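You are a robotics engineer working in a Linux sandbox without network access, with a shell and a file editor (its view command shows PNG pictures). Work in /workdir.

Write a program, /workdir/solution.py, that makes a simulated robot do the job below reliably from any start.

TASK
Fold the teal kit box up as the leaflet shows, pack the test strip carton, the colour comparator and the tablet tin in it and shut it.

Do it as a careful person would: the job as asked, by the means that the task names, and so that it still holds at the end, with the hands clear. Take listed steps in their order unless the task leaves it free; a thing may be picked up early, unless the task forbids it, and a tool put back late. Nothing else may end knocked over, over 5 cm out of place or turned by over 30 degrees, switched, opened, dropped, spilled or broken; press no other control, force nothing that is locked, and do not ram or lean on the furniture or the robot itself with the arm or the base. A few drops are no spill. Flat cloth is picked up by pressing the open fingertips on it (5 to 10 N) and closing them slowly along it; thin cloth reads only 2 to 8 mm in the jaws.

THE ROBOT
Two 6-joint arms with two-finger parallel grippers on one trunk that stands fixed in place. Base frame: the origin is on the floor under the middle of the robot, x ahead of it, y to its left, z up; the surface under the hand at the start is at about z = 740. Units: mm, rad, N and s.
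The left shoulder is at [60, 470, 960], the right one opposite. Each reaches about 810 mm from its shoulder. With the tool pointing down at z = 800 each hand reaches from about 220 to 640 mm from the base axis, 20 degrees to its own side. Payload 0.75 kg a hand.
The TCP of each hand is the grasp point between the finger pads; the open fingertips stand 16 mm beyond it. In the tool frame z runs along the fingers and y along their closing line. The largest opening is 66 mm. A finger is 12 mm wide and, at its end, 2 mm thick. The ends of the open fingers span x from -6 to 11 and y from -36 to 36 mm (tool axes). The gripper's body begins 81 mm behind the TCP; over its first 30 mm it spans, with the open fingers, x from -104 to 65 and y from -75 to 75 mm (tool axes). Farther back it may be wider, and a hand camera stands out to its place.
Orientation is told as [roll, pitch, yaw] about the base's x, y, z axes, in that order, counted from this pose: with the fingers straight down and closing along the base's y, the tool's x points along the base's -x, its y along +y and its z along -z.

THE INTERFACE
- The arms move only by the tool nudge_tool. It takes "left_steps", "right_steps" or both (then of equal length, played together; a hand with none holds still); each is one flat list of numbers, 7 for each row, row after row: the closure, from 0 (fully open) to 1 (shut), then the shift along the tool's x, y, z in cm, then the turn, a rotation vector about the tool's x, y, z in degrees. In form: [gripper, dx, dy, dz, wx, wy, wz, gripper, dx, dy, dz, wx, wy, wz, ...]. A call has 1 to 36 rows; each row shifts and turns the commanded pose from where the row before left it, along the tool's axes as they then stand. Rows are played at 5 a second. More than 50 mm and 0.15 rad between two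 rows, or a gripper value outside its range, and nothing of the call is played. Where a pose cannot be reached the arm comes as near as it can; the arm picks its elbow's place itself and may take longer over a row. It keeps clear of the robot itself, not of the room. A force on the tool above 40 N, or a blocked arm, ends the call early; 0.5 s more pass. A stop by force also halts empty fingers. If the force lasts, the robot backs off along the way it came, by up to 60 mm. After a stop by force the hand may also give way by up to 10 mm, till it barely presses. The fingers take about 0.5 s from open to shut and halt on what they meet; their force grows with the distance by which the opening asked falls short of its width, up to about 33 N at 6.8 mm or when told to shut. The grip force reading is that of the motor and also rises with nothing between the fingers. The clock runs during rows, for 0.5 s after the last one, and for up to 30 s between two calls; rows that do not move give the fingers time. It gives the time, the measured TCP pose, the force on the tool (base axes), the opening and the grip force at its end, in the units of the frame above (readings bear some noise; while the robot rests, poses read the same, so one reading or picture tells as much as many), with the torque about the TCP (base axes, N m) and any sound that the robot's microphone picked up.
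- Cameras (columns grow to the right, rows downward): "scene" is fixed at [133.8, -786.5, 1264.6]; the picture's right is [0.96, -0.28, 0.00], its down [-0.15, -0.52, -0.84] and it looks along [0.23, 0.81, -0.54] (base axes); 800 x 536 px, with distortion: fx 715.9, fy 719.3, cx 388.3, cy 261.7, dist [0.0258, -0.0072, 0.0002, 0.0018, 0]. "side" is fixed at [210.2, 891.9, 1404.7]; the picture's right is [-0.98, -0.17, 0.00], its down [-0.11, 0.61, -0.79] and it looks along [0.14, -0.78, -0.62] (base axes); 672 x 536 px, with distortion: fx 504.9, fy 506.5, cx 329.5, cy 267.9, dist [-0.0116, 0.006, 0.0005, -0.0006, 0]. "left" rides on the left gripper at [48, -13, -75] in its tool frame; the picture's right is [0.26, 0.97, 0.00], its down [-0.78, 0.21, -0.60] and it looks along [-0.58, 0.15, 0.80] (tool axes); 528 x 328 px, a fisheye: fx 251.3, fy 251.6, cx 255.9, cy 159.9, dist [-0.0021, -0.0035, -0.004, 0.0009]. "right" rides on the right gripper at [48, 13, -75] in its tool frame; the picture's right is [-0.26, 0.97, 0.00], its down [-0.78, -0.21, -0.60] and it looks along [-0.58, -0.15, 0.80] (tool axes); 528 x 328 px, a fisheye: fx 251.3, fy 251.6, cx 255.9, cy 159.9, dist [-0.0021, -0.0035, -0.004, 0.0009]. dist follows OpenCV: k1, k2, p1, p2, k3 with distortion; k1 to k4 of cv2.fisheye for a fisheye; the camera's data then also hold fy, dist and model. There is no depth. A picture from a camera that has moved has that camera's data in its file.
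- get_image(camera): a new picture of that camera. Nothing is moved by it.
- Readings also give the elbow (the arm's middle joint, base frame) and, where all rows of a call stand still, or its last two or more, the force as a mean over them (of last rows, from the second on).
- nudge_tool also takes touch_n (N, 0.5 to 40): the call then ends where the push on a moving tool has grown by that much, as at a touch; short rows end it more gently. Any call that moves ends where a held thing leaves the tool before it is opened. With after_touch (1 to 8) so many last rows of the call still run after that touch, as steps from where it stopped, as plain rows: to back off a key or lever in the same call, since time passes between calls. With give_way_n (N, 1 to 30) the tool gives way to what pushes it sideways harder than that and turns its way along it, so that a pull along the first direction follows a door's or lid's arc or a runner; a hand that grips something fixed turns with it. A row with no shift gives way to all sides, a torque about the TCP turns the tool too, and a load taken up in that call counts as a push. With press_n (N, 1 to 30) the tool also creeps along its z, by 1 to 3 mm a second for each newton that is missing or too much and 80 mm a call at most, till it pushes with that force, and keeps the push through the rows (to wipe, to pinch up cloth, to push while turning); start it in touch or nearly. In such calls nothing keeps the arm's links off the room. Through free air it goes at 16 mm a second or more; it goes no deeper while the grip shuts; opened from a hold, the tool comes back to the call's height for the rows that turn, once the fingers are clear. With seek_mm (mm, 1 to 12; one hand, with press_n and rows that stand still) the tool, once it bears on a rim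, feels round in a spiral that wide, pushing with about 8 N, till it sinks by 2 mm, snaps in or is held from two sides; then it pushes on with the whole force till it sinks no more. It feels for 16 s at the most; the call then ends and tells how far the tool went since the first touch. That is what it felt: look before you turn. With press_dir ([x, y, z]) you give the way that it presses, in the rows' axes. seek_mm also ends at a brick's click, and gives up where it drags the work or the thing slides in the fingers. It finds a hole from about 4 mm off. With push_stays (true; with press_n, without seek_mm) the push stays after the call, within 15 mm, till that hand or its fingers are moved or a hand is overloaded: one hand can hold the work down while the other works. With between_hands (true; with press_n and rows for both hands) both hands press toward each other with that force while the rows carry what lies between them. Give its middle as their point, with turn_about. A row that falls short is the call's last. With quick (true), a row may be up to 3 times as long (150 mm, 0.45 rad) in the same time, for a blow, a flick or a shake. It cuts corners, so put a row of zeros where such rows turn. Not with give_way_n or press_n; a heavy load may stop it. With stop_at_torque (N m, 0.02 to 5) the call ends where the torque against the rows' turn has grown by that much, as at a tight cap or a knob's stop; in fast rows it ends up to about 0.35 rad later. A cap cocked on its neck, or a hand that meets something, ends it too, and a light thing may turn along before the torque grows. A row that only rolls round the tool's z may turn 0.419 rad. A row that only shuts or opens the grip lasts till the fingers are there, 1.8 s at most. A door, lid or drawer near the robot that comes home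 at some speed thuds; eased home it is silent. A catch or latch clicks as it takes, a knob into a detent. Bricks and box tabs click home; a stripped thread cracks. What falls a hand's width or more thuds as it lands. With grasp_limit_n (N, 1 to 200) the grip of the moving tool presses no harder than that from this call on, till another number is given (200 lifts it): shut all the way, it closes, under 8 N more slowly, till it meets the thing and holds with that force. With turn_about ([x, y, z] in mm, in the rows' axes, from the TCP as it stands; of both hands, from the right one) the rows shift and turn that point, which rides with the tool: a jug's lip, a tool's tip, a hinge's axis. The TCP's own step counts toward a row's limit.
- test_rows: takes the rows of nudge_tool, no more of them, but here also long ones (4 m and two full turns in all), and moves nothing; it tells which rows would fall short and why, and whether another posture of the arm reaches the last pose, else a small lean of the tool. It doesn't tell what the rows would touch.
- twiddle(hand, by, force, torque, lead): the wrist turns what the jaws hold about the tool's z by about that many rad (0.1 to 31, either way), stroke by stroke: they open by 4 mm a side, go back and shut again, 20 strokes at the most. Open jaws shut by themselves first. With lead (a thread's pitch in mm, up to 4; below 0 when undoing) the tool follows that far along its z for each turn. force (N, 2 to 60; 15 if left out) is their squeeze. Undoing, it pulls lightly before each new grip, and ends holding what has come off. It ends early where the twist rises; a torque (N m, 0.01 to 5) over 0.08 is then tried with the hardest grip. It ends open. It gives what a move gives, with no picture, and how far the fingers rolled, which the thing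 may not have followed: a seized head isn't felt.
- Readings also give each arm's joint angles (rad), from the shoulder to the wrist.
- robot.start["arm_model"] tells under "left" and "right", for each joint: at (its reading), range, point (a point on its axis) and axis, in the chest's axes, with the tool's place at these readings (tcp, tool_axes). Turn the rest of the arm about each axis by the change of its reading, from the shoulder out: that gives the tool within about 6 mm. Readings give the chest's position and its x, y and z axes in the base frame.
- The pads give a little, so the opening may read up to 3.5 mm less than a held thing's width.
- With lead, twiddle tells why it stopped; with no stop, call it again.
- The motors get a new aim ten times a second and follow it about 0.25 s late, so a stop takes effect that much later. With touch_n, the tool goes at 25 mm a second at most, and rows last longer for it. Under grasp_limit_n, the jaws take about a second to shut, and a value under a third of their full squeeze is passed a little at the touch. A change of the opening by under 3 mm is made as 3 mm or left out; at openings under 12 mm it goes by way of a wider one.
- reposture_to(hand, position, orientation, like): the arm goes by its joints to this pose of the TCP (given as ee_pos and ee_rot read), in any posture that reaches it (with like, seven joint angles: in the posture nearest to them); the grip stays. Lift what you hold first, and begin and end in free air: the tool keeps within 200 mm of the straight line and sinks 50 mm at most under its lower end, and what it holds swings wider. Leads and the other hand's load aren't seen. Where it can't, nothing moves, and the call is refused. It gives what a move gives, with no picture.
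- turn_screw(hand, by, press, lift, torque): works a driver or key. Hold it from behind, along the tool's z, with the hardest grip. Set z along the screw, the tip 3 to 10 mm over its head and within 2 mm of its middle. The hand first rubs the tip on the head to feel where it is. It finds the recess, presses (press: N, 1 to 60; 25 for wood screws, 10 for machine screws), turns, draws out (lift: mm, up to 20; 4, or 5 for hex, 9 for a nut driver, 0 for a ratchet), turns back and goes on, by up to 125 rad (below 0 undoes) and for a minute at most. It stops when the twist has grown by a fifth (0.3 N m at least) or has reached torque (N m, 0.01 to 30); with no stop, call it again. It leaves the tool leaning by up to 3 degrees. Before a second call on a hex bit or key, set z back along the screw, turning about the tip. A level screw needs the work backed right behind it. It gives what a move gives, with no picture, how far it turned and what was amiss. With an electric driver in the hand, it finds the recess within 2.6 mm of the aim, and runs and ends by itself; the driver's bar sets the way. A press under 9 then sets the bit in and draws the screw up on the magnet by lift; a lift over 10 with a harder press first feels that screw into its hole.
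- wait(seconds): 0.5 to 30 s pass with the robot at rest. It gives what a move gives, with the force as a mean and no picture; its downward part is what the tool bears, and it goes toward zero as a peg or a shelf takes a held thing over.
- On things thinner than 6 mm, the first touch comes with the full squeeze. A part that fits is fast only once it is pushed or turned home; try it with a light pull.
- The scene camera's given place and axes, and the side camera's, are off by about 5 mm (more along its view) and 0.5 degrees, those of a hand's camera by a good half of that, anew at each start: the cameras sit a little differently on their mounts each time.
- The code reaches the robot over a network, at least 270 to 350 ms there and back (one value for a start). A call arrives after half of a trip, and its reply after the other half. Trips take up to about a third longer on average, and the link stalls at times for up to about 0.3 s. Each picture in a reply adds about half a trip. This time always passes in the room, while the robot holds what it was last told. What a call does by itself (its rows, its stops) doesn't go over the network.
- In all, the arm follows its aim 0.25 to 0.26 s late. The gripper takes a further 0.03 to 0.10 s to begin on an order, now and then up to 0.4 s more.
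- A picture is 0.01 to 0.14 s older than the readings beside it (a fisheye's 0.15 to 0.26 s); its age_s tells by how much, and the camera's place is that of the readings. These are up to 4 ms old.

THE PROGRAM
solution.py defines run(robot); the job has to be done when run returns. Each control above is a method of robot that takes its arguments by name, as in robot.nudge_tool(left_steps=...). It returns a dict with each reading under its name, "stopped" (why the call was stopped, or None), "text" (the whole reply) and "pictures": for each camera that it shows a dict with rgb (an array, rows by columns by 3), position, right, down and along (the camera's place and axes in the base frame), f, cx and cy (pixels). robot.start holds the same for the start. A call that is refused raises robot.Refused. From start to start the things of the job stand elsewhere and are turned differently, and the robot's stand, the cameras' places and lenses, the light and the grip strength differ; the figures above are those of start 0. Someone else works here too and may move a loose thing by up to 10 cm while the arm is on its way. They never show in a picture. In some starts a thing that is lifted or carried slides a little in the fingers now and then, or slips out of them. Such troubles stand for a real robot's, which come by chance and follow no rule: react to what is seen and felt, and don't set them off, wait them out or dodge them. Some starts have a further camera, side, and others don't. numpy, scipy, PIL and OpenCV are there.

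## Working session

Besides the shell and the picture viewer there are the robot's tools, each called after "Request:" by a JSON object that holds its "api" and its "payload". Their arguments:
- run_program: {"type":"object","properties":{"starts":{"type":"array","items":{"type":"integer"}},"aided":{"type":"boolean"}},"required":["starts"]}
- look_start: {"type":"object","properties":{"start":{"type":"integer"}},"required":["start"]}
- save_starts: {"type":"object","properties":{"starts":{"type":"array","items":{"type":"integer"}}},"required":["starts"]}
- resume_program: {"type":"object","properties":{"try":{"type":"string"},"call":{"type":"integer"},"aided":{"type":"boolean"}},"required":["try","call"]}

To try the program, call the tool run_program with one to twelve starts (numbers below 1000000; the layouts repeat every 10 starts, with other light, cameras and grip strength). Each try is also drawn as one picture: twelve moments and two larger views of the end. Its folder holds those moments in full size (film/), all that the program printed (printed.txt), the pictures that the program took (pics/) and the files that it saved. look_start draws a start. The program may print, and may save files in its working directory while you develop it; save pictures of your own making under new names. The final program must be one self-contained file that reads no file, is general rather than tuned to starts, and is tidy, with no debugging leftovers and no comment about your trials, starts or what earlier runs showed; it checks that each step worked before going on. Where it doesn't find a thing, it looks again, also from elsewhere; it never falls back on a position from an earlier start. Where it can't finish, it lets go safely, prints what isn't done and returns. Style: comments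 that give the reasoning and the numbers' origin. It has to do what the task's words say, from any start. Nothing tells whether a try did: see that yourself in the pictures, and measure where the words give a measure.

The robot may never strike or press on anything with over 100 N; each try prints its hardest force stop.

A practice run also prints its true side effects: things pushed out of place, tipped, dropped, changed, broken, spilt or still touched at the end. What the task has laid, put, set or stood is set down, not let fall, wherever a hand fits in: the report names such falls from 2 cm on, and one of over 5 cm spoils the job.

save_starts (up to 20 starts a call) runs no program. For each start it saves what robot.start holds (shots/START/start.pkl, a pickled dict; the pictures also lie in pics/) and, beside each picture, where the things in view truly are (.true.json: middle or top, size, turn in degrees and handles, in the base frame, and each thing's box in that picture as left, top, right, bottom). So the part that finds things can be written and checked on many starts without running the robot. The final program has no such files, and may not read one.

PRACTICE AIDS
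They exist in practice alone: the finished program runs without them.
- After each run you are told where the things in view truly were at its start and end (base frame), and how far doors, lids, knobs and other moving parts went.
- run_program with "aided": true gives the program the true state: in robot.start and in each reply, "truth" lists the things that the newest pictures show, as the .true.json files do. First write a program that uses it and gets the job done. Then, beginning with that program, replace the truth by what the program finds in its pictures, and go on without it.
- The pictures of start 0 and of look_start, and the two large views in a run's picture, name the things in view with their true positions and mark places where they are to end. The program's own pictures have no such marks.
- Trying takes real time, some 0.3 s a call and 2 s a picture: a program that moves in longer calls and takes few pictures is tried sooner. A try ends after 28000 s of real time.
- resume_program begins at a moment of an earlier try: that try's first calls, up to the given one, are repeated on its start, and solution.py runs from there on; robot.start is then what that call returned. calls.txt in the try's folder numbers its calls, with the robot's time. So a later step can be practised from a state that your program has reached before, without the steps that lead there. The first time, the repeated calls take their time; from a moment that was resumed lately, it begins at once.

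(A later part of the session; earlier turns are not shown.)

```bash
cd /workdir; cat src/p2*.py src/p3*.py
```

```text
# ------------------------------------------------------------------------------- the cameras

# What is calibrated: for each arm its six joint offsets and the shift and turn of its camera on
# the mount, then the shift and turn of the scene camera. The spreads are those that the robot's
# description gives: hands off by 2 to 6 degrees, cameras by 5 mm and 0.5 degrees or half of that.
UNKNOWNS = {'left': np.arange(12), 'right': np.arange(12, 24), 'scene': np.arange(24, 30)}
SPREAD = np.array(([.015] * 3 + [.04] * 3 + [3] * 3 + [.005] * 3) * 2 + [6] * 3 + [.01] * 3)


def camera_pose(picture):
    axes = np.stack([picture['right'], picture['down'], picture['along']], 1)
    return np.array(picture['position'], float), Rotation.from_matrix(axes).as_matrix()


def camera_mount(arm, start):
    """A hand camera's place and axes in its tool's frame."""
    (tcp, tool), (eye, axes) = arm.read_pose(start), camera_pose(start['pictures'][arm.hand])
    return tool.T @ (eye - tcp), tool.T @ axes


class View:
    """One picture, and the place of its camera under a calibration."""

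    def __init__(self, camera, picture, mounts, calibration):
        self.camera, self.picture = camera, picture
        self.mount = camera_pose(picture)
        if camera in SIDE:
            (eye, axes), self.mount = self.mount, mounts[camera]
            tool = axes @ self.mount[1].T
            self.q = inverse(camera, eye - tool @ self.mount[0], tool)
        self.place(calibration)
        self.rgb = cv2.GaussianBlur(picture['rgb'].astype(np.float32), (0, 0), .6)
        self.grey = self.rgb.mean(2)
        self.teal = (self.rgb[..., 1] + self.rgb[..., 2]) / 2 - self.rgb[..., 0]
        # As a share of the brightness, teal is over 0.4 in light and shade, and the table near 0.
        self.tealness = self.teal / (self.grey + 15)
        # The robot is black. Its patches hide the scene; thin dark lines are cut edges of card.
        dark = ((self.rgb.max(2) < 80) & (self.tealness < .25)).astype(np.uint8)
        self.hidden = cv2.dilate(cv2.morphologyEx(dark, cv2.MORPH_OPEN, np.ones((6, 6))), np.ones((5, 5)))

    def place(self, calibration, wobble=np.zeros(6)):
        values = calibration[UNKNOWNS[self.camera]]
        eye, axes = self.mount[0] + values[-6:-3], turn(values[-3:]) @ self.mount[1]
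        if self.camera in SIDE:
            tcp, tool = forward(self.camera, self.q + values[:6])
            eye, axes = tcp + tool @ eye, tool @ axes
        self.eye, self.axes = eye + wobble[:3], turn(wobble[3:]) @ axes

    def project(self, points):
        p, k = self.picture, self.picture['dist']
        x, y, z = np.moveaxis((points - self.eye) @ self.axes, -1, 0)
        if p['model'] == 'fisheye':
            r = np.hypot(x, y) + 1e-9
            angle = np.minimum(np.arctan2(r, z), 1.6)
            gain = angle * np.polyval([k[3], k[2], k[1], k[0], 1], angle * angle) / r
            u, v = x * gain, y * gain
        else:
            a, b = x / np.maximum(z, 1), y / np.maximum(z, 1)
            r2 = np.minimum(a * a + b * b, 2)
            gain = np.polyval([k[4], k[1], k[0], 1], r2)
            u = a * gain + 2 * k[2] * a * b + k[3] * (r2 + 2 * a * a)
            v = b * gain + 2 * k[3] * a * b + k[2] * (r2 + 2 * b * b)
        return np.stack([p['f'] * u + p['cx'], p['fy'] * v + p['cy']], -1)

    def plan(self, image, xs, ys, z, outside=0):
        """An image of this view as seen from straight above, on the level z: rows along y, columns along x."""
        x, y = np.meshgrid(xs, ys)
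        return sample(image, self.project(np.stack([x, y, np.full(x.shape, z)], -1)), outside)


def sample(image, pixels, outside=0):
    return cv2.remap(image, pixels.astype(np.float32), None, cv2.INTER_LINEAR, borderValue=(outside,) * 3)


def climb(score, start, steps, halvings):
    """The best point near start, found by trying steps along each axis and then halving them."""
    best, top = np.array(start, float), score(np.array(start, float))
    for level in range(halvings + 1):
        for _ in range(12):
            before = top
            for change in np.r_[np.diag(steps), -np.diag(steps)] / 2 ** level:
                value = score(best + change)
                if value > top:
                    best, top = best + change, value
            if top == before:
                break
    return best, top


# ----------------------------------------------------------------------------------- the box

def mirrored(outline, sx=-1, sy=1):
    return [(sx * x, sy * y) for x, y in outline]


def symmetric(half):
    return half + mirrored(half)[::-1]


# The blank as measured in rectified pictures. The origin is the middle of the base; x runs across,
# away from the robot, and y toward the lid. The card is 3 mm thick and hinges about its middle.
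HALF_CARD = 1.5
BASE_X, BASE_Y, WALL = 101.5, 81.5, 53.
EAR_Y, LID_Y, FLAP_Y, WING_X, INNER_END = 78.3, 134.5, 287.7, 96.7, -192.5
_SIDE = [(BASE_X, -EAR_Y), (BASE_X + WALL, -EAR_Y), (BASE_X + WALL, EAR_Y), (BASE_X, EAR_Y)]
_EAR = [(104, EAR_Y), (153, EAR_Y), (153, 120), (143, 137), (104, 137)]
_WING = [(WING_X, 139.5), (109, 146), (124.5, 160), (141.5, 190), (141.5, 266), (WING_X, 283.7)]
PANELS = {      # its parent, a point on its hinge, the axis about which it folds up, its outline
    'base': (None, None, None, symmetric([(BASE_X, -BASE_Y), (BASE_X, BASE_Y)])),
    'near side': ('base', (-BASE_X, 0), Y, mirrored(_SIDE)),
    'far side': ('base', (BASE_X, 0), -Y, _SIDE),
    'near front ear': ('near side', (0, -EAR_Y), -X, mirrored(_EAR, -1, -1)),
    'far front ear': ('far side', (0, -EAR_Y), -X, mirrored(_EAR, 1, -1)),
    'near back ear': ('near side', (0, EAR_Y), X, mirrored(_EAR)),
    'far back ear': ('far side', (0, EAR_Y), X, _EAR),
    'front wall': ('base', (0, -BASE_Y), -X, symmetric([(BASE_X, -BASE_Y), (BASE_X, -134.5)])),
    'wall top': ('front wall', (0, -134.5), -X, symmetric([(98, -134.5), (98, -141.4)])),
    'inner wall': ('wall top', (0, -141.4), -X, symmetric([(98, -141.4), (96, INNER_END)])),
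    'back wall': ('base', (0, BASE_Y), X, symmetric([(BASE_X, BASE_Y), (BASE_X, LID_Y)])),
    'lid': ('back wall', (0, LID_Y), X, symmetric([(WING_X, LID_Y), (WING_X, FLAP_Y)])),
    'near wing': ('lid', (-WING_X, 0), Y, mirrored(_WING)),
    'far wing': ('lid', (WING_X, 0), -Y, _WING),
    'flap': ('lid', (0, FLAP_Y), X, symmetric([(91.5, FLAP_Y), (80, 332.7)])),
}
INDEX = {name: i for i, name in enumerate(PANELS)}


def edge_tables():
    """Each panel's edges as half planes, and points every 5 mm along them.

    A point's row holds its panel, whether the card is cut there, its place, and the directions
    along the edge and out of the panel.
    """
    planes, points = np.zeros((len(PANELS), 6, 3)), []
    for name, (_, _, _, outline) in PANELS.items():
        corners = np.c_[np.array(outline, float), np.zeros(len(outline))]
        hinges = [(np.r_[p[1], 0], p[2]) for other, p in PANELS.items() if p[0] and name in (other, p[0])]
        for k, (a, b) in enumerate(zip(corners, np.roll(corners, -1, 0))):
            along, length = unit(b - a), np.linalg.norm(b - a)
            out = np.cross(along, Z)
            out *= np.sign(out @ (a - corners.mean(0)))
            planes[INDEX[name], k] = out[0], out[1], out @ a
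            cut = all(np.abs(np.cross([a - p, b - p], axis)).max() > .1 for p, axis in hinges)
            for u in np.linspace(3, length - 3, int(length / 5)):
                p = a + along * u
                on_tab = p[1] < INNER_END + 1 and 35 < abs(p[0]) < 75
                if not on_tab:
                    points.append(np.r_[INDEX[name], cut, p, along, out])
    return planes, np.array(points)


HALF_PLANES, EDGE_POINTS = edge_tables()


class Box:
    """The box's pose on the table (x, y, yaw) and the angle of each fold."""

    def __init__(self, pose, angles=()):
        self.pose = np.array(pose, float)
        self.angles = dict.fromkeys(list(PANELS)[1:], 0.) | dict(angles)
        self.origin, self.axes = np.r_[self.pose[:2], TABLE], turn(self.pose[2] * Z)
        turns, shifts = [self.axes], [self.origin + HALF_CARD * Z]
        for name, angle in self.angles.items():
            parent, point, axis, _ = PANELS[name]
            fold, point = turn(axis * np.radians(angle)), np.r_[point, 0]
            turns.append(turns[INDEX[parent]] @ fold)
            shifts.append(shifts[INDEX[parent]] + turns[INDEX[parent]] @ (point - fold @ point))
        self.turns, self.shifts = np.array(turns), np.array(shifts)

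    def folded(self, angles):
        return Box(self.pose, self.angles | angles)

    def at(self, x, y, z):
        """A point in the box's frame, with z counted from the table."""
        return self.origin + self.axes @ [x, y, z]

    def tool(self, along, closing):
        return self.axes @ tool_axes(along, closing)

    def on(self, panel, x, y, z=0):
        """Where a point of the flat blank has got to with its panel; z is -1.5 on the outer face."""
        return self.shifts[INDEX[panel]] + self.turns[INDEX[panel]] @ [x, y, z]

    def place(self, panels, points):
        return np.einsum('nij,nj->ni', self.turns[panels], points) + self.shifts[panels]

    def first_hit(self, eye, points, skip):
        """Where each ray from the eye first meets a panel other than skip, as a share of the way to its point."""
        start = np.einsum('pji,pj->pi', self.turns, eye - self.shifts)[:, None]
        way = (points - eye) @ self.turns
        share = (np.sign(start[..., 2]) * HALF_CARD - start[..., 2]) / (way[..., 2] + 1e-9)
        hit = start[..., :2] + share[..., None] * way[..., :2]
        inside = (hit @ HALF_PLANES[..., :2].transpose(0, 2, 1) <= HALF_PLANES[:, None, :, 2]).all(2)
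        return np.where(inside & (share > 0) & (np.arange(len(PANELS))[:, None] != skip), share, np.inf).min(0)


def cover(view, box):
    """How well the box's shadow in the picture covers teal and spares the rest; a wide but coarse measure."""
    if not hasattr(view, 'votes'):
        view.votes = (np.where(view.tealness > .3, 1, -1) * (view.hidden == 0))[::3, ::3]
    shadow = np.zeros(view.votes.shape, np.uint8)
    rows = EDGE_POINTS[::2]
    panels = rows[:, 0].astype(int)
    pixels = np.clip(view.project(box.place(panels, rows[:, 2:5])) / 3, -2000, 2000)
    for i in range(len(PANELS)):
        cv2.fillPoly(shadow, [(pixels[panels == i] * 8).astype(np.int32)], 1, shift=3)
    return view.votes[shadow > 0].sum()


def expected_edges(view, box, only=None):
    """The edge points at which this view should show a teal face ending.

    It ends against the table, or against the brown cut edge where that faces the camera. Gives
    the points' panels and places on them, their pixels, and the way out of the face there.
    """
    rows = EDGE_POINTS if only is None else EDGE_POINTS[np.isin(EDGE_POINTS[:, 0], only)]
    panels, cut, flat = rows[:, 0].astype(int), rows[:, 1] > 0, rows[:, 2:5].copy()
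    flat[:, 2] = HALF_CARD * np.sign(np.einsum('pj,pj->p', view.eye - box.shifts, box.turns[:, :, 2]))[panels]
    points = box.place(panels, flat)
    along, out = (box.place(panels, flat + rows[:, k:k + 3]) - points for k in (5, 8))
    distance = np.linalg.norm(points - view.eye, axis=1)[:, None]
    ray, pixel_mm = (points - view.eye) / distance, distance / view.picture['f']
    across = np.cross(along, ray)
    size = np.linalg.norm(across, axis=1)
    across /= size[:, None] + 1e-9
    facing = np.sum(across * out, 1)
    across *= np.sign(facing)[:, None] * pixel_mm
    cut_shows = cut & (-np.sum(ray * out, 1) * 2 * HALF_CARD > .9 * pixel_mm[:, 0] * size)
    pixels = view.project(points)
    keep = (size > .2) & ((np.abs(facing) > .12) | cut_shows)
    keep &= ((pixels > 3) & (pixels < np.array(view.grey.shape[::-1]) - 4)).all(1)
    keep[keep] = view.hidden[tuple(pixels[keep, ::-1].round().astype(int).T)] == 0
    keep[keep] = box.first_hit(view.eye, points[keep], panels[keep]) > .99
    behind = [box.first_hit(view.eye, (points + k * across)[keep], panels[keep]) for k in (1.5, 4)]
    keep[keep] = (np.minimum(*behind) == np.inf) | (cut_shows[keep] & (np.minimum(*behind) > 1.01))
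    tangent = view.project(points + along) - pixels
    normal = tangent[:, ::-1] * [1, -1] / (np.linalg.norm(tangent, axis=1)[:, None] + 1e-9)
    normal *= np.sign(np.sum(normal * (view.project(points + across) - pixels), 1))[:, None]
    return panels[keep], flat[keep], pixels[keep], normal[keep]


def find_edges(view, pixels, normals, reach):
    """How many pixels along each normal, within reach, a teal face ends; nan where none does."""
    if not len(pixels):
        return np.zeros(0)
    line = np.arange(-reach - 4, reach + 4.1, .5)
    grid = pixels[:, None] + normals[:, None] * line[:, None]
    teal, tealness, hidden = sample(view.teal, grid), sample(view.tealness, grid), sample(view.hidden, grid, 1)

    def at(values, offset):
        first = 8 + int(2 * offset)
        return values[:, first:first + len(line) - 16]

    fall = at(teal, -1) - at(teal, 1)
    beyond = np.min([at(tealness, k) for k in (1, 2, 3)], 0)
    strength = fall / (np.maximum(at(teal, -3), 0) + 10)
    good = (at(tealness, -3) > .3) & (beyond < .6 * at(tealness, -3)) & (strength > .2)
    good &= (at(hidden, -4) + at(hidden, 0) + at(hidden, 4)) == 0
    good[:, 1:-1] &= (fall[:, 1:-1] >= fall[:, :-2]) & (fall[:, 1:-1] > fall[:, 2:])
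    good[:, [0, -1]] = False
    offsets, n = line[8:-8], np.arange(len(pixels))
    best = np.argmax(good * np.minimum(strength, .6) * np.exp(-(offsets / reach) ** 2), 1).clip(1, len(offsets) - 2)
    before, peak, after = (fall[n, best + k] for k in (-1, 0, 1))
    between = .25 * (before - after) / np.minimum(before - 2 * peak + after, -1e-6)
    return np.where(good[n, best], offsets[best] + between, np.nan)


def evidence(views, box, reach, only=None):
    """How many of the expected edge points are found, counting the near ones most, and how many are expected."""
    found = expected = 0
    for view in views:
        _, _, pixels, normals = expected_edges(view, box, only)
        found += np.nansum(np.exp(-(find_edges(view, pixels, normals, reach) / reach) ** 2))
        expected += len(pixels)
    return found, expected


def fit_box(views, box, calibration, folds=(), learn=False, reaches=(10, 7, 4, 3, 3)):
    """Fits the pose, the named folds and, with learn, the calibration to the edges in the views.

    Each camera may also wobble by 0.7 mm and 0.1 degrees, for what the arm's model leaves out.
    All unknowns are counted in units of their spread, so that what no view shows stays as it was.
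    """
    first_wobble = 33 + len(folds)
    spread = np.r_[SPREAD, 30, 30, .15, [15] * len(folds), ([.7] * 3 + [.0017] * 3) * len(views)]
    start = np.r_[calibration, box.pose, [box.angles[name] for name in folds], np.zeros(6 * len(views))]
    prior = np.r_[np.zeros(30), start[30:]] if learn else start

    def box_of(values):
        return Box(values[30:33], box.angles | dict(zip(folds, values[33:first_wobble])))

    values, nudge = start, 1e-3
    for reach in reaches:
        now = box_of(values)
        varied = {k: box_of(values + nudge * spread * (np.arange(len(spread)) == k)) for k in range(30, first_wobble)}
        slopes, misses = [], []
        for i, view in enumerate(views):
            wobble = np.arange(6) + first_wobble + 6 * i
            view.place(values, values[wobble])
            panels, flat, pixels, normals = expected_edges(view, now)
            offsets = find_edges(view, pixels, normals, reach)
            panels, flat, pixels, normals, offsets = (a[~np.isnan(offsets)] for a in (panels, flat, pixels, normals, offsets))
            slope = np.zeros((len(pixels), len(spread)))
            for k in [*varied, *wobble, *(UNKNOWNS[view.camera] if learn else ())]:
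                other = values + nudge * spread * (np.arange(len(spread)) == k)
                view.place(other, other[wobble])
                shift = view.project(varied.get(k, now).place(panels, flat)) - pixels
                slope[:, k] = np.sum(shift * normals, 1) / nudge
            slopes.append(slope)
            misses.append(offsets)
        slope, miss, step = np.concatenate(slopes), np.concatenate(misses), np.zeros(len(spread))
        for tolerance in np.maximum(.7, reach * np.array([1, .5, .3, .2, .2])):
            # Neighbouring points share their errors, so each counts as if it were 2 pixels uncertain.
            weight = 1 / (1 + ((slope @ step - miss) / tolerance) ** 2) / 2 ** 2
            information = slope.T @ (slope * weight[:, None]) + np.eye(len(spread))
            step = np.linalg.solve(information, slope.T @ (weight * miss) - (values - prior) / spread)
        values = values + step * spread
    for i, view in enumerate(views):
        view.place(values, values[first_wobble + 6 * i:][:6])
    box = box_of(values)
    box.doubt = dict(zip(folds, (np.sqrt(np.diag(np.linalg.inv(information))) * spread)[33:]))
    return box, values[:30]


def agreement(views, box):
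    """The share of the expected edge points that are found within 3 pixels."""
    found, expected = evidence(views, box, 3)
    return found / max(expected, 30)


def merit(views, box, reach, only=None):
    """Edges found speak for a box, and edges missed against it; so does teal that it covers or leaves bare."""
    found, expected = evidence(views, box, reach, only)
    return found - .3 * expected + .1 * sum(cover(view, box) for view in views)


def scan_fold(views, box, name):
    """The box with the angle of one fold that fits best, out of its whole range."""
    family = [name]
    for other, panel in PANELS.items():
        family += [other] * (panel[0] in family)
    _, point, axis, _ = PANELS[name]
    lever = max(np.linalg.norm(np.cross(np.r_[np.subtract(corner, point), 0], axis))
                for other in family for corner in PANELS[other][3])

    def score(angle):       # a fold that no picture shows stays as it was
        return (merit(views, box.folded({name: angle}), 6, [INDEX[other] for other in family])
                - .05 * abs(angle - box.angles[name]))

    most = 92 if PANELS[name][0] == 'base' else 112     # the walls stop each other
    # A step moves the outermost edge by 7 mm, about as far as the search for an edge goes.
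    return box.folded({name: max([box.angles[name], *np.arange(0, most, np.degrees(7 / lever))], key=score)})


def search_box(views, box, folds=(), steps=(24, 24, .12)):
    """The pose and the angles of the named folds, near those of the box, at which it covers the teal best."""
    def varied(values):
        return Box(values[:3], box.angles | dict(zip(folds, values[3:])))

    start = np.r_[box.pose, [box.angles[name] for name in folds]]
    return varied(climb(lambda values: sum(cover(view, varied(values)) for view in views) - np.abs(values - start)[3:].sum(),
                        start, np.r_[steps, [16] * len(folds)], 3)[0])


def find_box(views, angles=()):
    """The box with these folds, from anywhere in front of the robot and at any yaw."""
    def covers(box):
        return sum(cover(view, box) for view in views)

    xs, ys = np.arange(180., 620, 5), np.arange(-400., 500, 5)
    rows, columns = np.nonzero(sum(view.plan(view.tealness, xs, ys, TABLE) > .3 for view in views))
    if len(rows) < 500:
        return None
    middle = np.array([xs[columns].mean(), ys[rows].mean(), 0])
    # The middle of all the card lies up to 60 mm from that of the base, toward the lid.
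    boxes = [Box([*(middle - turn(yaw * Z) @ Y * 55)[:2], yaw], angles) for yaw in np.arange(-np.pi, np.pi, np.pi / 12)]
    return max((search_box(views, box) for box in sorted(boxes, key=covers)[-4:]), key=covers)


def measure_box(views, guesses, folds, calibration):
    """The box that fits the views best, fitted from each guess. The folds are free, the other angles are the guess's."""
    def fitted(box):
        box = fit_box(views, box, calibration)[0]
        for name in folds:
            box = scan_fold(views, box, name)
        box = fit_box(views, box, calibration, folds)[0]
        return merit(views, box, 3), agreement(views, box), box

    fits = [fitted(guesses[0]), *(fitted(search_box(views, guess, folds)) for guess in guesses)]
    if max(fit[1] for fit in fits) < .6:
        fits += [fitted(search_box(views, box, folds)) for box in (find_box(views, guess.angles) for guess in guesses) if box]
    _, share, box = max(fits, key=lambda fit: fit[0])
    return box if share > .5 else None


def find_table_edge(views):
    """The x of the table's front edge, which runs along y and is brighter than the floor behind it."""
    xs, ys, steps = np.arange(160., 310, 2), np.arange(-350., 400, 5), []
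    for view in views:
        grey = view.plan(np.where(view.tealness > .15, np.nan, view.grey), xs, ys, TABLE, np.nan)
        grey[grey < 60] = np.nan
        steps.append(np.log(grey[:, 4:] / grey[:, :-4]))
    steps = np.concatenate(steps)
    profile = [np.median(column[~np.isnan(column)]) if (~np.isnan(column)).sum() > 20 else 0 for column in steps.T]
    return xs[2 + np.argmax(profile)] if max(profile) > .05 else None


# --------------------------------------------------------------------------------- the items

CARTON, TIN, COMPARATOR = 'test strip carton', 'tablet tin', 'colour comparator'
SIZE = {CARTON: (85, 42, 20), TIN: (51, 51, 20), COMPARATOR: (90, 36, 22)}
# The comparator's seven patches, from red to violet, lie 11.8 mm apart along the middle of its top.
PATCHES = np.array([[225, 35, 35], [235, 140, 35], [235, 220, 40], [100, 190, 55], [45, 150, 125],
                    [45, 85, 185], [110, 55, 170]])
PATCH_POINTS = np.array([[[11.8 * k + x, y - 1, 22] for x in (-4.5, 0, 4.5) for y in (-4.5, 0, 4.5)] for k in range(-3, 4)])


def chroma(rgb):
    grey = rgb.mean(-1, keepdims=True)
    return (rgb - grey) / (grey + 20)


def orange(view):
    """Where the picture is orange, and where a lamp's glare may have burnt the orange out."""
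    if not hasattr(view, 'orange'):
        red, green, blue = view.rgb.transpose(2, 0, 1)
        mask = (red - blue > .4 * red + 10) & (green > .25 * red) & ((green < .8 * red) | (red > 245))
        mask = cv2.morphologyEx(mask.astype(np.float32), cv2.MORPH_CLOSE, np.ones((5, 5)))      # closes over the print
        view.orange = mask, ((red > 245) & (mask == 0)).astype(np.float32)
    return view.orange


def likeness(name, view, pose, floor):
    """How well the item at this pose (x, y, yaw), standing on the level floor, fits the picture; 1 at best."""
    def pixels(points):
        return view.project(points @ turn(pose[2] * Z).T + [pose[0], pose[1], floor])

    if name == CARTON:      # the overlap of its outline with the orange near it
        corners = np.array(list(itertools.product((-.5, .5), (-.5, .5), (0, 1)))) * SIZE[name]
        sums = []
        for scale in (1, 1.4):
            mask = np.zeros(view.grey.shape, np.uint8)
            hull = cv2.convexHull((pixels(corners * [scale, scale, 1]).clip(-999, 1999) * 8).astype(np.int32))
            cv2.fillConvexPoly(mask, hull, 1, shift=3)
            sums.append([cv2.mean(part, mask)[0] * cv2.countNonZero(mask) for part in orange(view)] + [cv2.contourArea(hull) / 64])
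        (inside, glare, area), (around, _, _) = sums
        return (inside + min(.5 * glare, 3 * inside)) / (area + around - inside + 1)
    if name == COMPARATOR:  # the colours of its patches
        seen, wanted = chroma(sample(view.rgb, pixels(PATCH_POINTS))), chroma(PATCHES)[:, None]
        size = np.maximum(np.linalg.norm(seen, axis=2), .7 * np.linalg.norm(wanted, axis=2))
        return np.mean(np.sum(seen * wanted, 2) / size / np.linalg.norm(wanted, axis=2))
    # The tin's top is colourless, bears print, and is brighter all round than its shadow or its side.
    around = np.arange(0, 360, 12)
    rings = pixels(np.array([np.c_[r * cos(around), r * sin(around), np.full(30, 20)] for r in (5, 11, 22, 28.5)]))
    grey = sample(view.grey, rings)
    contrast = np.tanh((grey[2] - grey[3]) / (grey[2] + 1) / .15) * (sample(view.hidden, rings[3:], 1)[0] == 0)
    printed = grey[:2].min() < .95 * np.percentile(grey[2], 75)
    white = np.abs(chroma(sample(view.rgb, rings[:2]))).mean() < .12
    return (contrast.mean() - contrast.std() / 2) * (1 if printed and white else .3)


def likely_places(name, view, region, floor):
    """The few places within the region (x from, x to, y from, y to) where the item may be."""
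    xs, ys = np.arange(*region[:2], 2.), np.arange(*region[2:], 2.)
    top = floor + SIZE[name][2]
    if name == CARTON:
        hints = cv2.GaussianBlur(view.plan(orange(view)[0], xs, ys, top - 10), (0, 0), 8)
    elif name == COMPARATOR:    # its middle patch is the only leaf green thing
        red, green, blue = view.plan(view.rgb, xs, ys, top).transpose(2, 0, 1)
        hints = cv2.GaussianBlur(np.maximum(green - np.maximum(red, blue), 0) * (red > .8 * blue), (0, 0), 2)
    else:
        grey = view.plan(view.grey, xs, ys, top)
        radius = 2 * np.hypot(*np.mgrid[-16:17, -16:17])
        rim, outside = (np.abs(radius - 21) < 3).astype(np.float32), (np.abs(radius - 29) < 3).astype(np.float32)
        hints = cv2.filter2D(grey, -1, rim / rim.sum() - outside / outside.sum())
        hints *= cv2.erode((grey > 60).astype(np.uint8), (radius < 24).astype(np.uint8))
    rows, columns = np.nonzero((hints == cv2.dilate(hints, np.ones((15, 15)))) & (hints > .01))
    return [(xs[columns[k]], ys[rows[k]]) for k in np.argsort(-hints[rows, columns])[:8 if name == TIN else 3]]


def find_item(name, views, region, floor=TABLE):
    """The item's pose (x, y, yaw), or None. It has to fit more than one picture, or one very well."""
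    def fit(views, pose):
        return sum(max(0, likeness(name, view, pose, floor) - .2) for view in views)

    yaws, steps = ([0], (4, 4, 0)) if name == TIN else (np.arange(-np.pi, np.pi, np.pi / 12), (4, 4, .1))
    best, top = None, .6
    for view in views:
        for place in likely_places(name, view, region, floor):
            start = max(([*place, yaw] for yaw in yaws), key=lambda pose: fit([view], pose))
            pose, value = climb(lambda pose: fit([view], pose), start, steps, 1)
            if value > .2:
                showing = [other for other in views if likeness(name, other, pose, floor) > .1]
                pose, value = climb(lambda pose: fit(showing, pose), pose, steps, 3)
                if value > top:
                    best, top = pose, value
    return best
```

```bash
cd /workdir; cat src/p4*.py; sed -n 1,210p src/p5*.py
```

```text
# ----------------------------------------------------------------------------------- the job

# Poses of the left hand from which the blank shows the arm's offsets best; the right hand's are
# their mirror images. Each is x, y, height, lean forward, lean to the side, and yaw. They were
# chosen for the least expected error of the fingertips in the poses that the folds need.
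CHART_POSES = [(340, 150, 90, -40, 10, -45), (420, 205, 120, 0, 25, -135), (260, 175, 160, 45, -5, -45),
               (450, 230, 100, -20, -55, -75), (410, 340, 160, -30, -55, 30), (360, 200, 210, 35, -50, 165)]


class Lookout(Rig):
    """Knows where things are."""

    def __init__(self, robot):
        super().__init__(robot)
        self.mounts = {hand: camera_mount(arm, robot.start) for hand, arm in self.arms.items()}
        self.calibration = np.zeros(30)
        self.box = self.table_edge = None
        self.items = {}

    def view(self, camera):
        return View(camera, self.call('get_image', camera=camera)['pictures'][camera], self.mounts, self.calibration)

    def look_from(self, aims):
        """The last aim is held for two more rows, because a hand's picture is up to 0.26 s old."""
        self.move({hand: [aim.but(swing=True), aim, aim] for hand, aim in aims.items()})
        return [self.view(hand) for hand in aims]

    def perch(self, hand, x, y):
        """High over the table, fingers shut, the camera looking down and in toward the middle."""
        return Aim(np.array([x, y, TABLE + 230]), tool_axes(-Z, X * SIDE[hand]), 0)

    def overview(self):
        """Pictures from over both ends of the box and of the scene. A raised lid is also viewed from farther out."""
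        x, y = np.clip(self.box.pose[:2], (330, -120), (420, 120)) if self.box else (380, 0)
        views = []
        for distance in (260, 150) if self.box and self.box.angles['back wall'] > 20 else (150,):
            views += self.look_from({hand: self.perch(hand, x, y + distance * side) for hand, side in SIDE.items()})
        return views + [self.view('scene')]

    def calibrate(self):
        """Finds the blank, the errors of arms and cameras, the table's edge and the items."""
        for _ in range(3):
            self.box, self.calibration = None, np.zeros(30)
            views = self.overview()
            self.box = find_box(views)
            if self.box is None:
                continue
            self.box = search_box(views[-1:], self.box, steps=(8, 8, .03))
            for view in views[:2]:
                self.align_wrist(view)
            self.learn(views, (20, 14, 10, 7, 4))
            for x, y, height, ahead, aside, yaw in CHART_POSES:
                views += self.look_from({
                    hand: Aim(np.array([x, side * y, TABLE + height]),
                              turn(np.radians([side * aside, -ahead, 0])) @ turn(Z * np.radians(side * yaw)) @ DOWN, 0)
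                    for hand, side in SIDE.items()})
                self.learn(views, (20, 12, 7, 4))
            views += self.overview()
            self.learn(views, (7, 4, 3))
            # If the blank was moved meanwhile, no one pose of it fits all the pictures.
            if min(agreement([view], self.box) for view in views) > .45:
                self.table_edge = find_table_edge([view for view in views if view.camera in SIDE])
                return views
        raise Unfinished('the flat blank was not found')

    def align_wrist(self, view):
        """A first guess at a wrist's offsets, which turn the picture by more than the search for edges spans."""
        joints = UNKNOWNS[view.camera][3:6]

        def score(offsets):
            self.calibration[joints] = offsets
            view.place(self.calibration)
            return cover(view, self.box)

        score(climb(score, np.zeros(3), (.03, .03, .03), 2)[0])

    def learn(self, views, reaches):
        self.box, self.calibration = fit_box(views, self.box, self.calibration, learn=True, reaches=reaches)
        for hand, arm in self.arms.items():
            offsets = self.calibration[UNKNOWNS[hand][:6]]
            arm.q, arm.offsets = arm.q + offsets - arm.offsets, offsets

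    def survey(self, *outcomes):
        """Measures the box's pose and some of its folds. Each outcome names angles that these may now have."""
        guesses = [*(self.box.folded(outcome) for outcome in outcomes), self.box]
        folds = [name for name in PANELS if any(name in outcome for outcome in outcomes)]
        for _ in range(3):
            box = measure_box(self.overview(), guesses, folds, self.calibration)
            if box:
                self.box = box
                return
        raise Unfinished('the box was lost from sight')


STRIP = ('front wall', 'wall top', 'inner wall')


class Folder(Lookout):
    """Folds the box.

    A crease springs back to about 0.6 of the angle at which it was held for 8 s, so each one is
    held well beyond its place. Two numbers in a row such as (0, 40) are x and y in the box's frame.
    """

    creased = pressed = False       # what the front wall's pictures cannot tell

    def reach_for(self, hand, aim, way=Z, far=80, near=14):
        """Comes up to an aim from one side and learns there by how much the arm falls short."""
        self.move({hand: aim.but(way * far, swing=True)})
        self.check_unmoved()
        self.move({hand: aim.but(way * near)}, 20, trim=True)
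        self.check_unmoved()

    def feel_table(self, hand, aim):
        """How much higher than the aim, which is meant to touch the table, the hand finds it."""
        self.reach_for(hand, aim, near=12)
        self.move({hand: [aim, aim.but(force=-4 * Z)]}, 4)
        return (self.arms[hand].reached(self.reading) - aim.tip)[2]

    def check_unmoved(self):
        """Someone may have moved the box since it was last seen, unless a hand holds it."""
        if not self.holding and agreement([self.view('scene')], self.box) < .4:
            raise Setback('the box has been moved')

    def hold_down(self, hand, x, y, along, closing, force=20):
        aim = Aim(self.box.at(x, y, 3), self.box.tool(along, closing), 0)
        self.reach_for(hand, aim)
        self.holding[hand] = aim.but(force=-force * Z)
        self.move({hand: [aim, self.holding[hand]]}, 5)

    def bracing(self, force=0 * Z):
        """The holding hand's aim, with a force against the other hand's push."""
        return {hand: aim.but(force=aim.force + force) for hand, aim in self.holding.items()}

    def release(self):
        for hand in list(self.holding):
            aim = self.holding.pop(hand).but(force=0 * Z)
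            aim.width = aim.width or 36 * (self.width(hand) > 5)
            self.move({hand: [aim, aim, aim.but(Z * 15), aim.but(Z * 15, back=100, step=30)]}, 6)

    def lies_at(self, x, y, yaw, slack=1):
        return (np.abs(self.box.pose - [x, y, np.radians(yaw)]) < slack * np.array([8, 10, .06])).all()

    def slide_blank(self, x, y, yaw):
        """Drags the blank by two fingertips, one on the lid and one on the base. They slip a little."""
        goal = np.array([x, y, np.radians(yaw)])
        way = [Box(self.box.pose + u * (goal - self.box.pose)) for u in np.linspace(0, 1, 5)]
        aims = {}
        for hand, spot in (('left', 200), ('right', -25)):
            points = [box.at(0, spot, 3) for box in way]
            farthest = max(points, key=lambda point: np.linalg.norm(point - shoulder(hand)))
            axes = upright(hand, farthest + Z * 60) @ DOWN
            # Friction adds to the push of a hand that moves away from its shoulder, and takes from that of one coming back.
            heading = unit(points[-1] - points[0])
            push = 10 - 4 * heading @ unit(points[0] - shoulder(hand))
            aims[hand] = [Aim(point, axes, 0, 7 * heading - push * Z) for point in points]
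        first, last = ({hand: path[k].but(force=0 * Z) for hand, path in aims.items()} for k in (0, -1))
        self.move({hand: [aim.but(Z * 70, swing=True), aim.but(Z * 14, step=15)] for hand, aim in first.items()}, trim=True)
        self.check_unmoved()
        self.move({hand: [first[hand], path[0].but(force=path[0].force * Z), *path] for hand, path in aims.items()}, 6)
        self.move({hand: [aim, aim.but(Z * 15), aim.but(Z * 80, step=30)] for hand, aim in last.items()}, 6)

    # A panel that lies flat on the table is prised up by its edge: a fingertip slides along the
    # table, pushes on the edge toward the hinge, and carries it up by friction.

    def edge_aims(self, hinge, out, length, axes, finger):
        """Gives the aim of a finger at the edge of a panel that stands at an angle, or deep behind it."""
        hinge = self.box.at(*hinge, HALF_CARD)
        across = np.cross(out, Z)
        along = unit(axes[:, 2] - across * (axes[:, 2] @ across))

        def at(angle, deep=0, gap=0, inward=0, onward=0, down=0, width=OPEN):
            radial, normal = out * cos(angle) + Z * sin(angle), Z * cos(angle) - out * sin(angle)
            behind = deep * (along if along @ normal < 0 else -radial)
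            point = hinge + radial * length - normal * HALF_CARD + behind + gap * out
            return Aim(point, axes, width, onward * normal - inward * radial - down * Z, finger)

        return at

    def prise(self, hand, at, out, push, down, lift, top):
        self.reach_for(hand, at(0, gap=7))
        self.move({hand: [at(0, gap=7), at(0, gap=7, down=2), at(0, inward=3, down=2), at(0, inward=.7 * push, down=3)],
                   **self.bracing(out * .3 * push)}, 3)
        self.move({hand: at(0, inward=push, down=down), **self.bracing(out * .5 * push)}, 3)
        self.move({hand: [at(a, inward=push, onward=lift * (1 + a / 40)) for a in range(0, top + 1, 5)]}, 6)
        self.wait(3)
        clear = at(top - 25, gap=12)
        self.move({hand: [at(top - 10, inward=4, onward=2), at(top - 20), clear, clear.but(Z * 80, step=30)], **self.bracing()}, 6)

    def take_side(self, name):
        """One hand holds the base down; the other, which is returned with its aims, works on a side wall.

        The first leans away, to leave room. The second hardly leans along the edge, or only a corner
        of its fingertip would bear on the card.
        """
        if name == 'near side':
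            self.hold_down('right', 55, 25, [.05, .75, -1], Y, 23)
            hand, sx, y = 'left', -1, 35
        else:
            self.hold_down('left', -25, -40, [.15, -.75, -1], Y, 23)
            hand, sx, y = 'right', 1, -50
        out, axes = sx * self.box.axes[:, 0], self.box.tool([-.21 * sx, .08 * sx, -1], sx * X)
        return hand, self.edge_aims((sx * BASE_X, y), out, WALL, axes, 1), out

    def prise_side(self, name):
        self.prise(*self.take_side(name), push=16 + 2 * self.tries, down=10, lift=3, top=40)

    def fold_side(self, name):
        """The finger goes behind the raised edge and takes the wall over to 135 degrees."""
        hand, at, _ = self.take_side(name)
        start = min(self.box.angles[name], 65)
        deep = min(14, WALL * sin(start) - 1)
        self.reach_for(hand, at(start, deep, gap=12), near=10)
        rising = [at(a, np.interp(a, [start, 70], [deep, 14]), inward=np.interp(a, [45, 75], [6, 0]), onward=3)
                  for a in np.linspace(start, 90, 8)[1:]]
        # The hand closes half way, or its other finger would meet the base.
        over = [at(a, 14, onward=4, width=32) for a in np.linspace(90, 135, 5)]
        self.move({hand: [at(start, deep, gap=9), at(start, deep, inward=6, onward=1), *rising, *over]}, 7)
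        self.wait(8)
        back = [at(a, 14, width=32) for a in np.linspace(135, 60, 5)]
        self.move({hand: [*back, back[-1].but(Z * 70, step=30)]}, 10)

    def fold_ear(self, name):
        """Pinches an ear from above, 40 mm from its hinge, and twists it in by 150 degrees."""
        sx, sy = (-1 if 'near' in name else 1), (-1 if 'front' in name else 1)
        if sy < 0:
            self.hold_down('left', 0, 60, [.15, -.55, -1], -X, 15)
        else:
            self.hold_down('right', 0, -48, [0, .45, -1], X, 15)
        hand = 'right' if sy < 0 else 'left'

        def at(angle, width, x=104):
            twist = turn(Z * np.radians(sx * sy * angle))
            point = np.array([sx * x, sy * EAR_Y, 27]) + twist @ Y * sy * 40
            return Aim(self.box.at(*point), self.box.axes @ twist @ tool_axes(-Z, X * sx * sy), width)

        # The side wall leans outward, and the pinch draws it upright.
        start, top_x = self.box.angles[name], BASE_X + 45 * cos(self.box.angles[PANELS[name][0]])
        self.reach_for(hand, at(start, 34, top_x), far=70, near=38)
        self.move({hand: [at(start, 34, top_x), at(start, 16, 103)]}, 10)
        self.pinch(hand, at(start, 0, 102))
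        self.move({hand: [at(a, 0, np.interp(a, [0, 45], [102, 104])) for a in np.linspace(start, 150, 16)[1:]]}, 15)
        self.wait(8)
        self.move({hand: [*(at(a, 0) for a in range(140, 89, -10)), at(90, 20), at(90, 20), at(90, 20).but(Z * 70, step=30)]}, 15)

    # The front wall, the wall top and the inner wall lie in one strip, and are the right hand's.

    def hold_behind_front(self, y=30):
        self.hold_down('left', 0, y, [.15, -.8, -1], -X)

    def stands(self):
        """Let go, the front wall springs back to about 50 degrees unless its tabs are in their slots."""
        return self.box.angles['front wall'] > 78

    def strip_end(self):
        """The height of the strip's end over the table."""
        return self.box.on('inner wall', 0, INNER_END, -HALF_CARD)[2] - TABLE

    def bend(self):
        """The two close creases' angles together; pictures cannot tell them apart."""
        return self.box.angles['wall top'] + self.box.angles['inner wall']

    def prise_strip(self):
        """The strip bends at all three creases, so that its end turns about a point 118 mm from the middle."""
        self.hold_behind_front()
        out = -self.box.axes[:, 1]
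        at = self.edge_aims((0, -118), out, -INNER_END - 118, self.box.tool([0, .21, -1], Y), -1)
        self.prise('right', at, out, push=15 + 3 * self.tries, down=6, lift=2, top=30)

    def strip_aim(self, wall, top, inner, deep, width=0, finger=0):
        """The fingers lie along the inner wall and reach so deep from its end, with the creases at these angles."""
        strip = self.box.folded(dict(zip(STRIP, (wall, top, inner))))
        return Aim(strip.on('inner wall', 0, INNER_END + deep, finger * HALF_CARD),
                   strip.turns[INDEX['inner wall']] @ tool_axes(Y, Z), width, finger=finger)

    def pinch(self, hand, aim):
        self.move({hand: [aim.but(width=12), aim, aim, aim]}, 8)
        if not 1 < self.width(hand) < 4.5:
            raise Setback('the card is not between the fingers')

    def raise_strip(self):
        """Takes the strip by its end and stands it up straight, so that it is the lowest crease that gives."""
        self.hold_behind_front(10)
        # The fingers slope by 47 degrees at least, which keeps the gripper off the table.
        wall = max(5, self.box.angles['front wall'])
        bend = max(47 - wall, self.bend())
        lifted, out = self.strip_aim(wall, 0, bend, 20, OPEN, -1), -self.box.axes[:, 1]
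        end = Aim(self.box.on('inner wall', 0, INNER_END, -HALF_CARD), lifted.axes, OPEN, finger=-1)
        height = max(4.5, self.strip_end() - 20 * sin(wall + bend))
        under = end.but(back=(height - self.strip_end()) / sin(wall + bend))
        # So sloping a finger would dig in if it were pushed along the table. It feels for it, and keeps over it.
        under = under.but(Z * self.feel_table('right', under.but(out * 25 - Z * height)))
        self.move({'right': [under.but(out * 25 + Z * 10), under.but(out * 20)]}, 5, trim=True)
        self.move({'right': [under.but(out * 4), under.but(Z * 3), lifted]}, 6, trim=True)
        self.move({'right': self.strip_aim(wall, 0, bend, 20, 30, -1)}, 8)
        self.pinch('right', self.strip_aim(wall, 0, bend, 20))
        self.move({'right': [self.strip_aim(wall + (72 - wall) * u, 0, bend * (1 - u), 24) for u in np.linspace(0, 1, 6)[1:]]}, 8)
        self.wait(8)
        loose = self.strip_aim(42, 6, 6, 24, 30)
        self.move({'right': [self.strip_aim(57, 3, 3, 24), loose.but(width=0), loose, loose, loose.but(back=60, step=20)]}, 8)

    def crease_strip(self):
```

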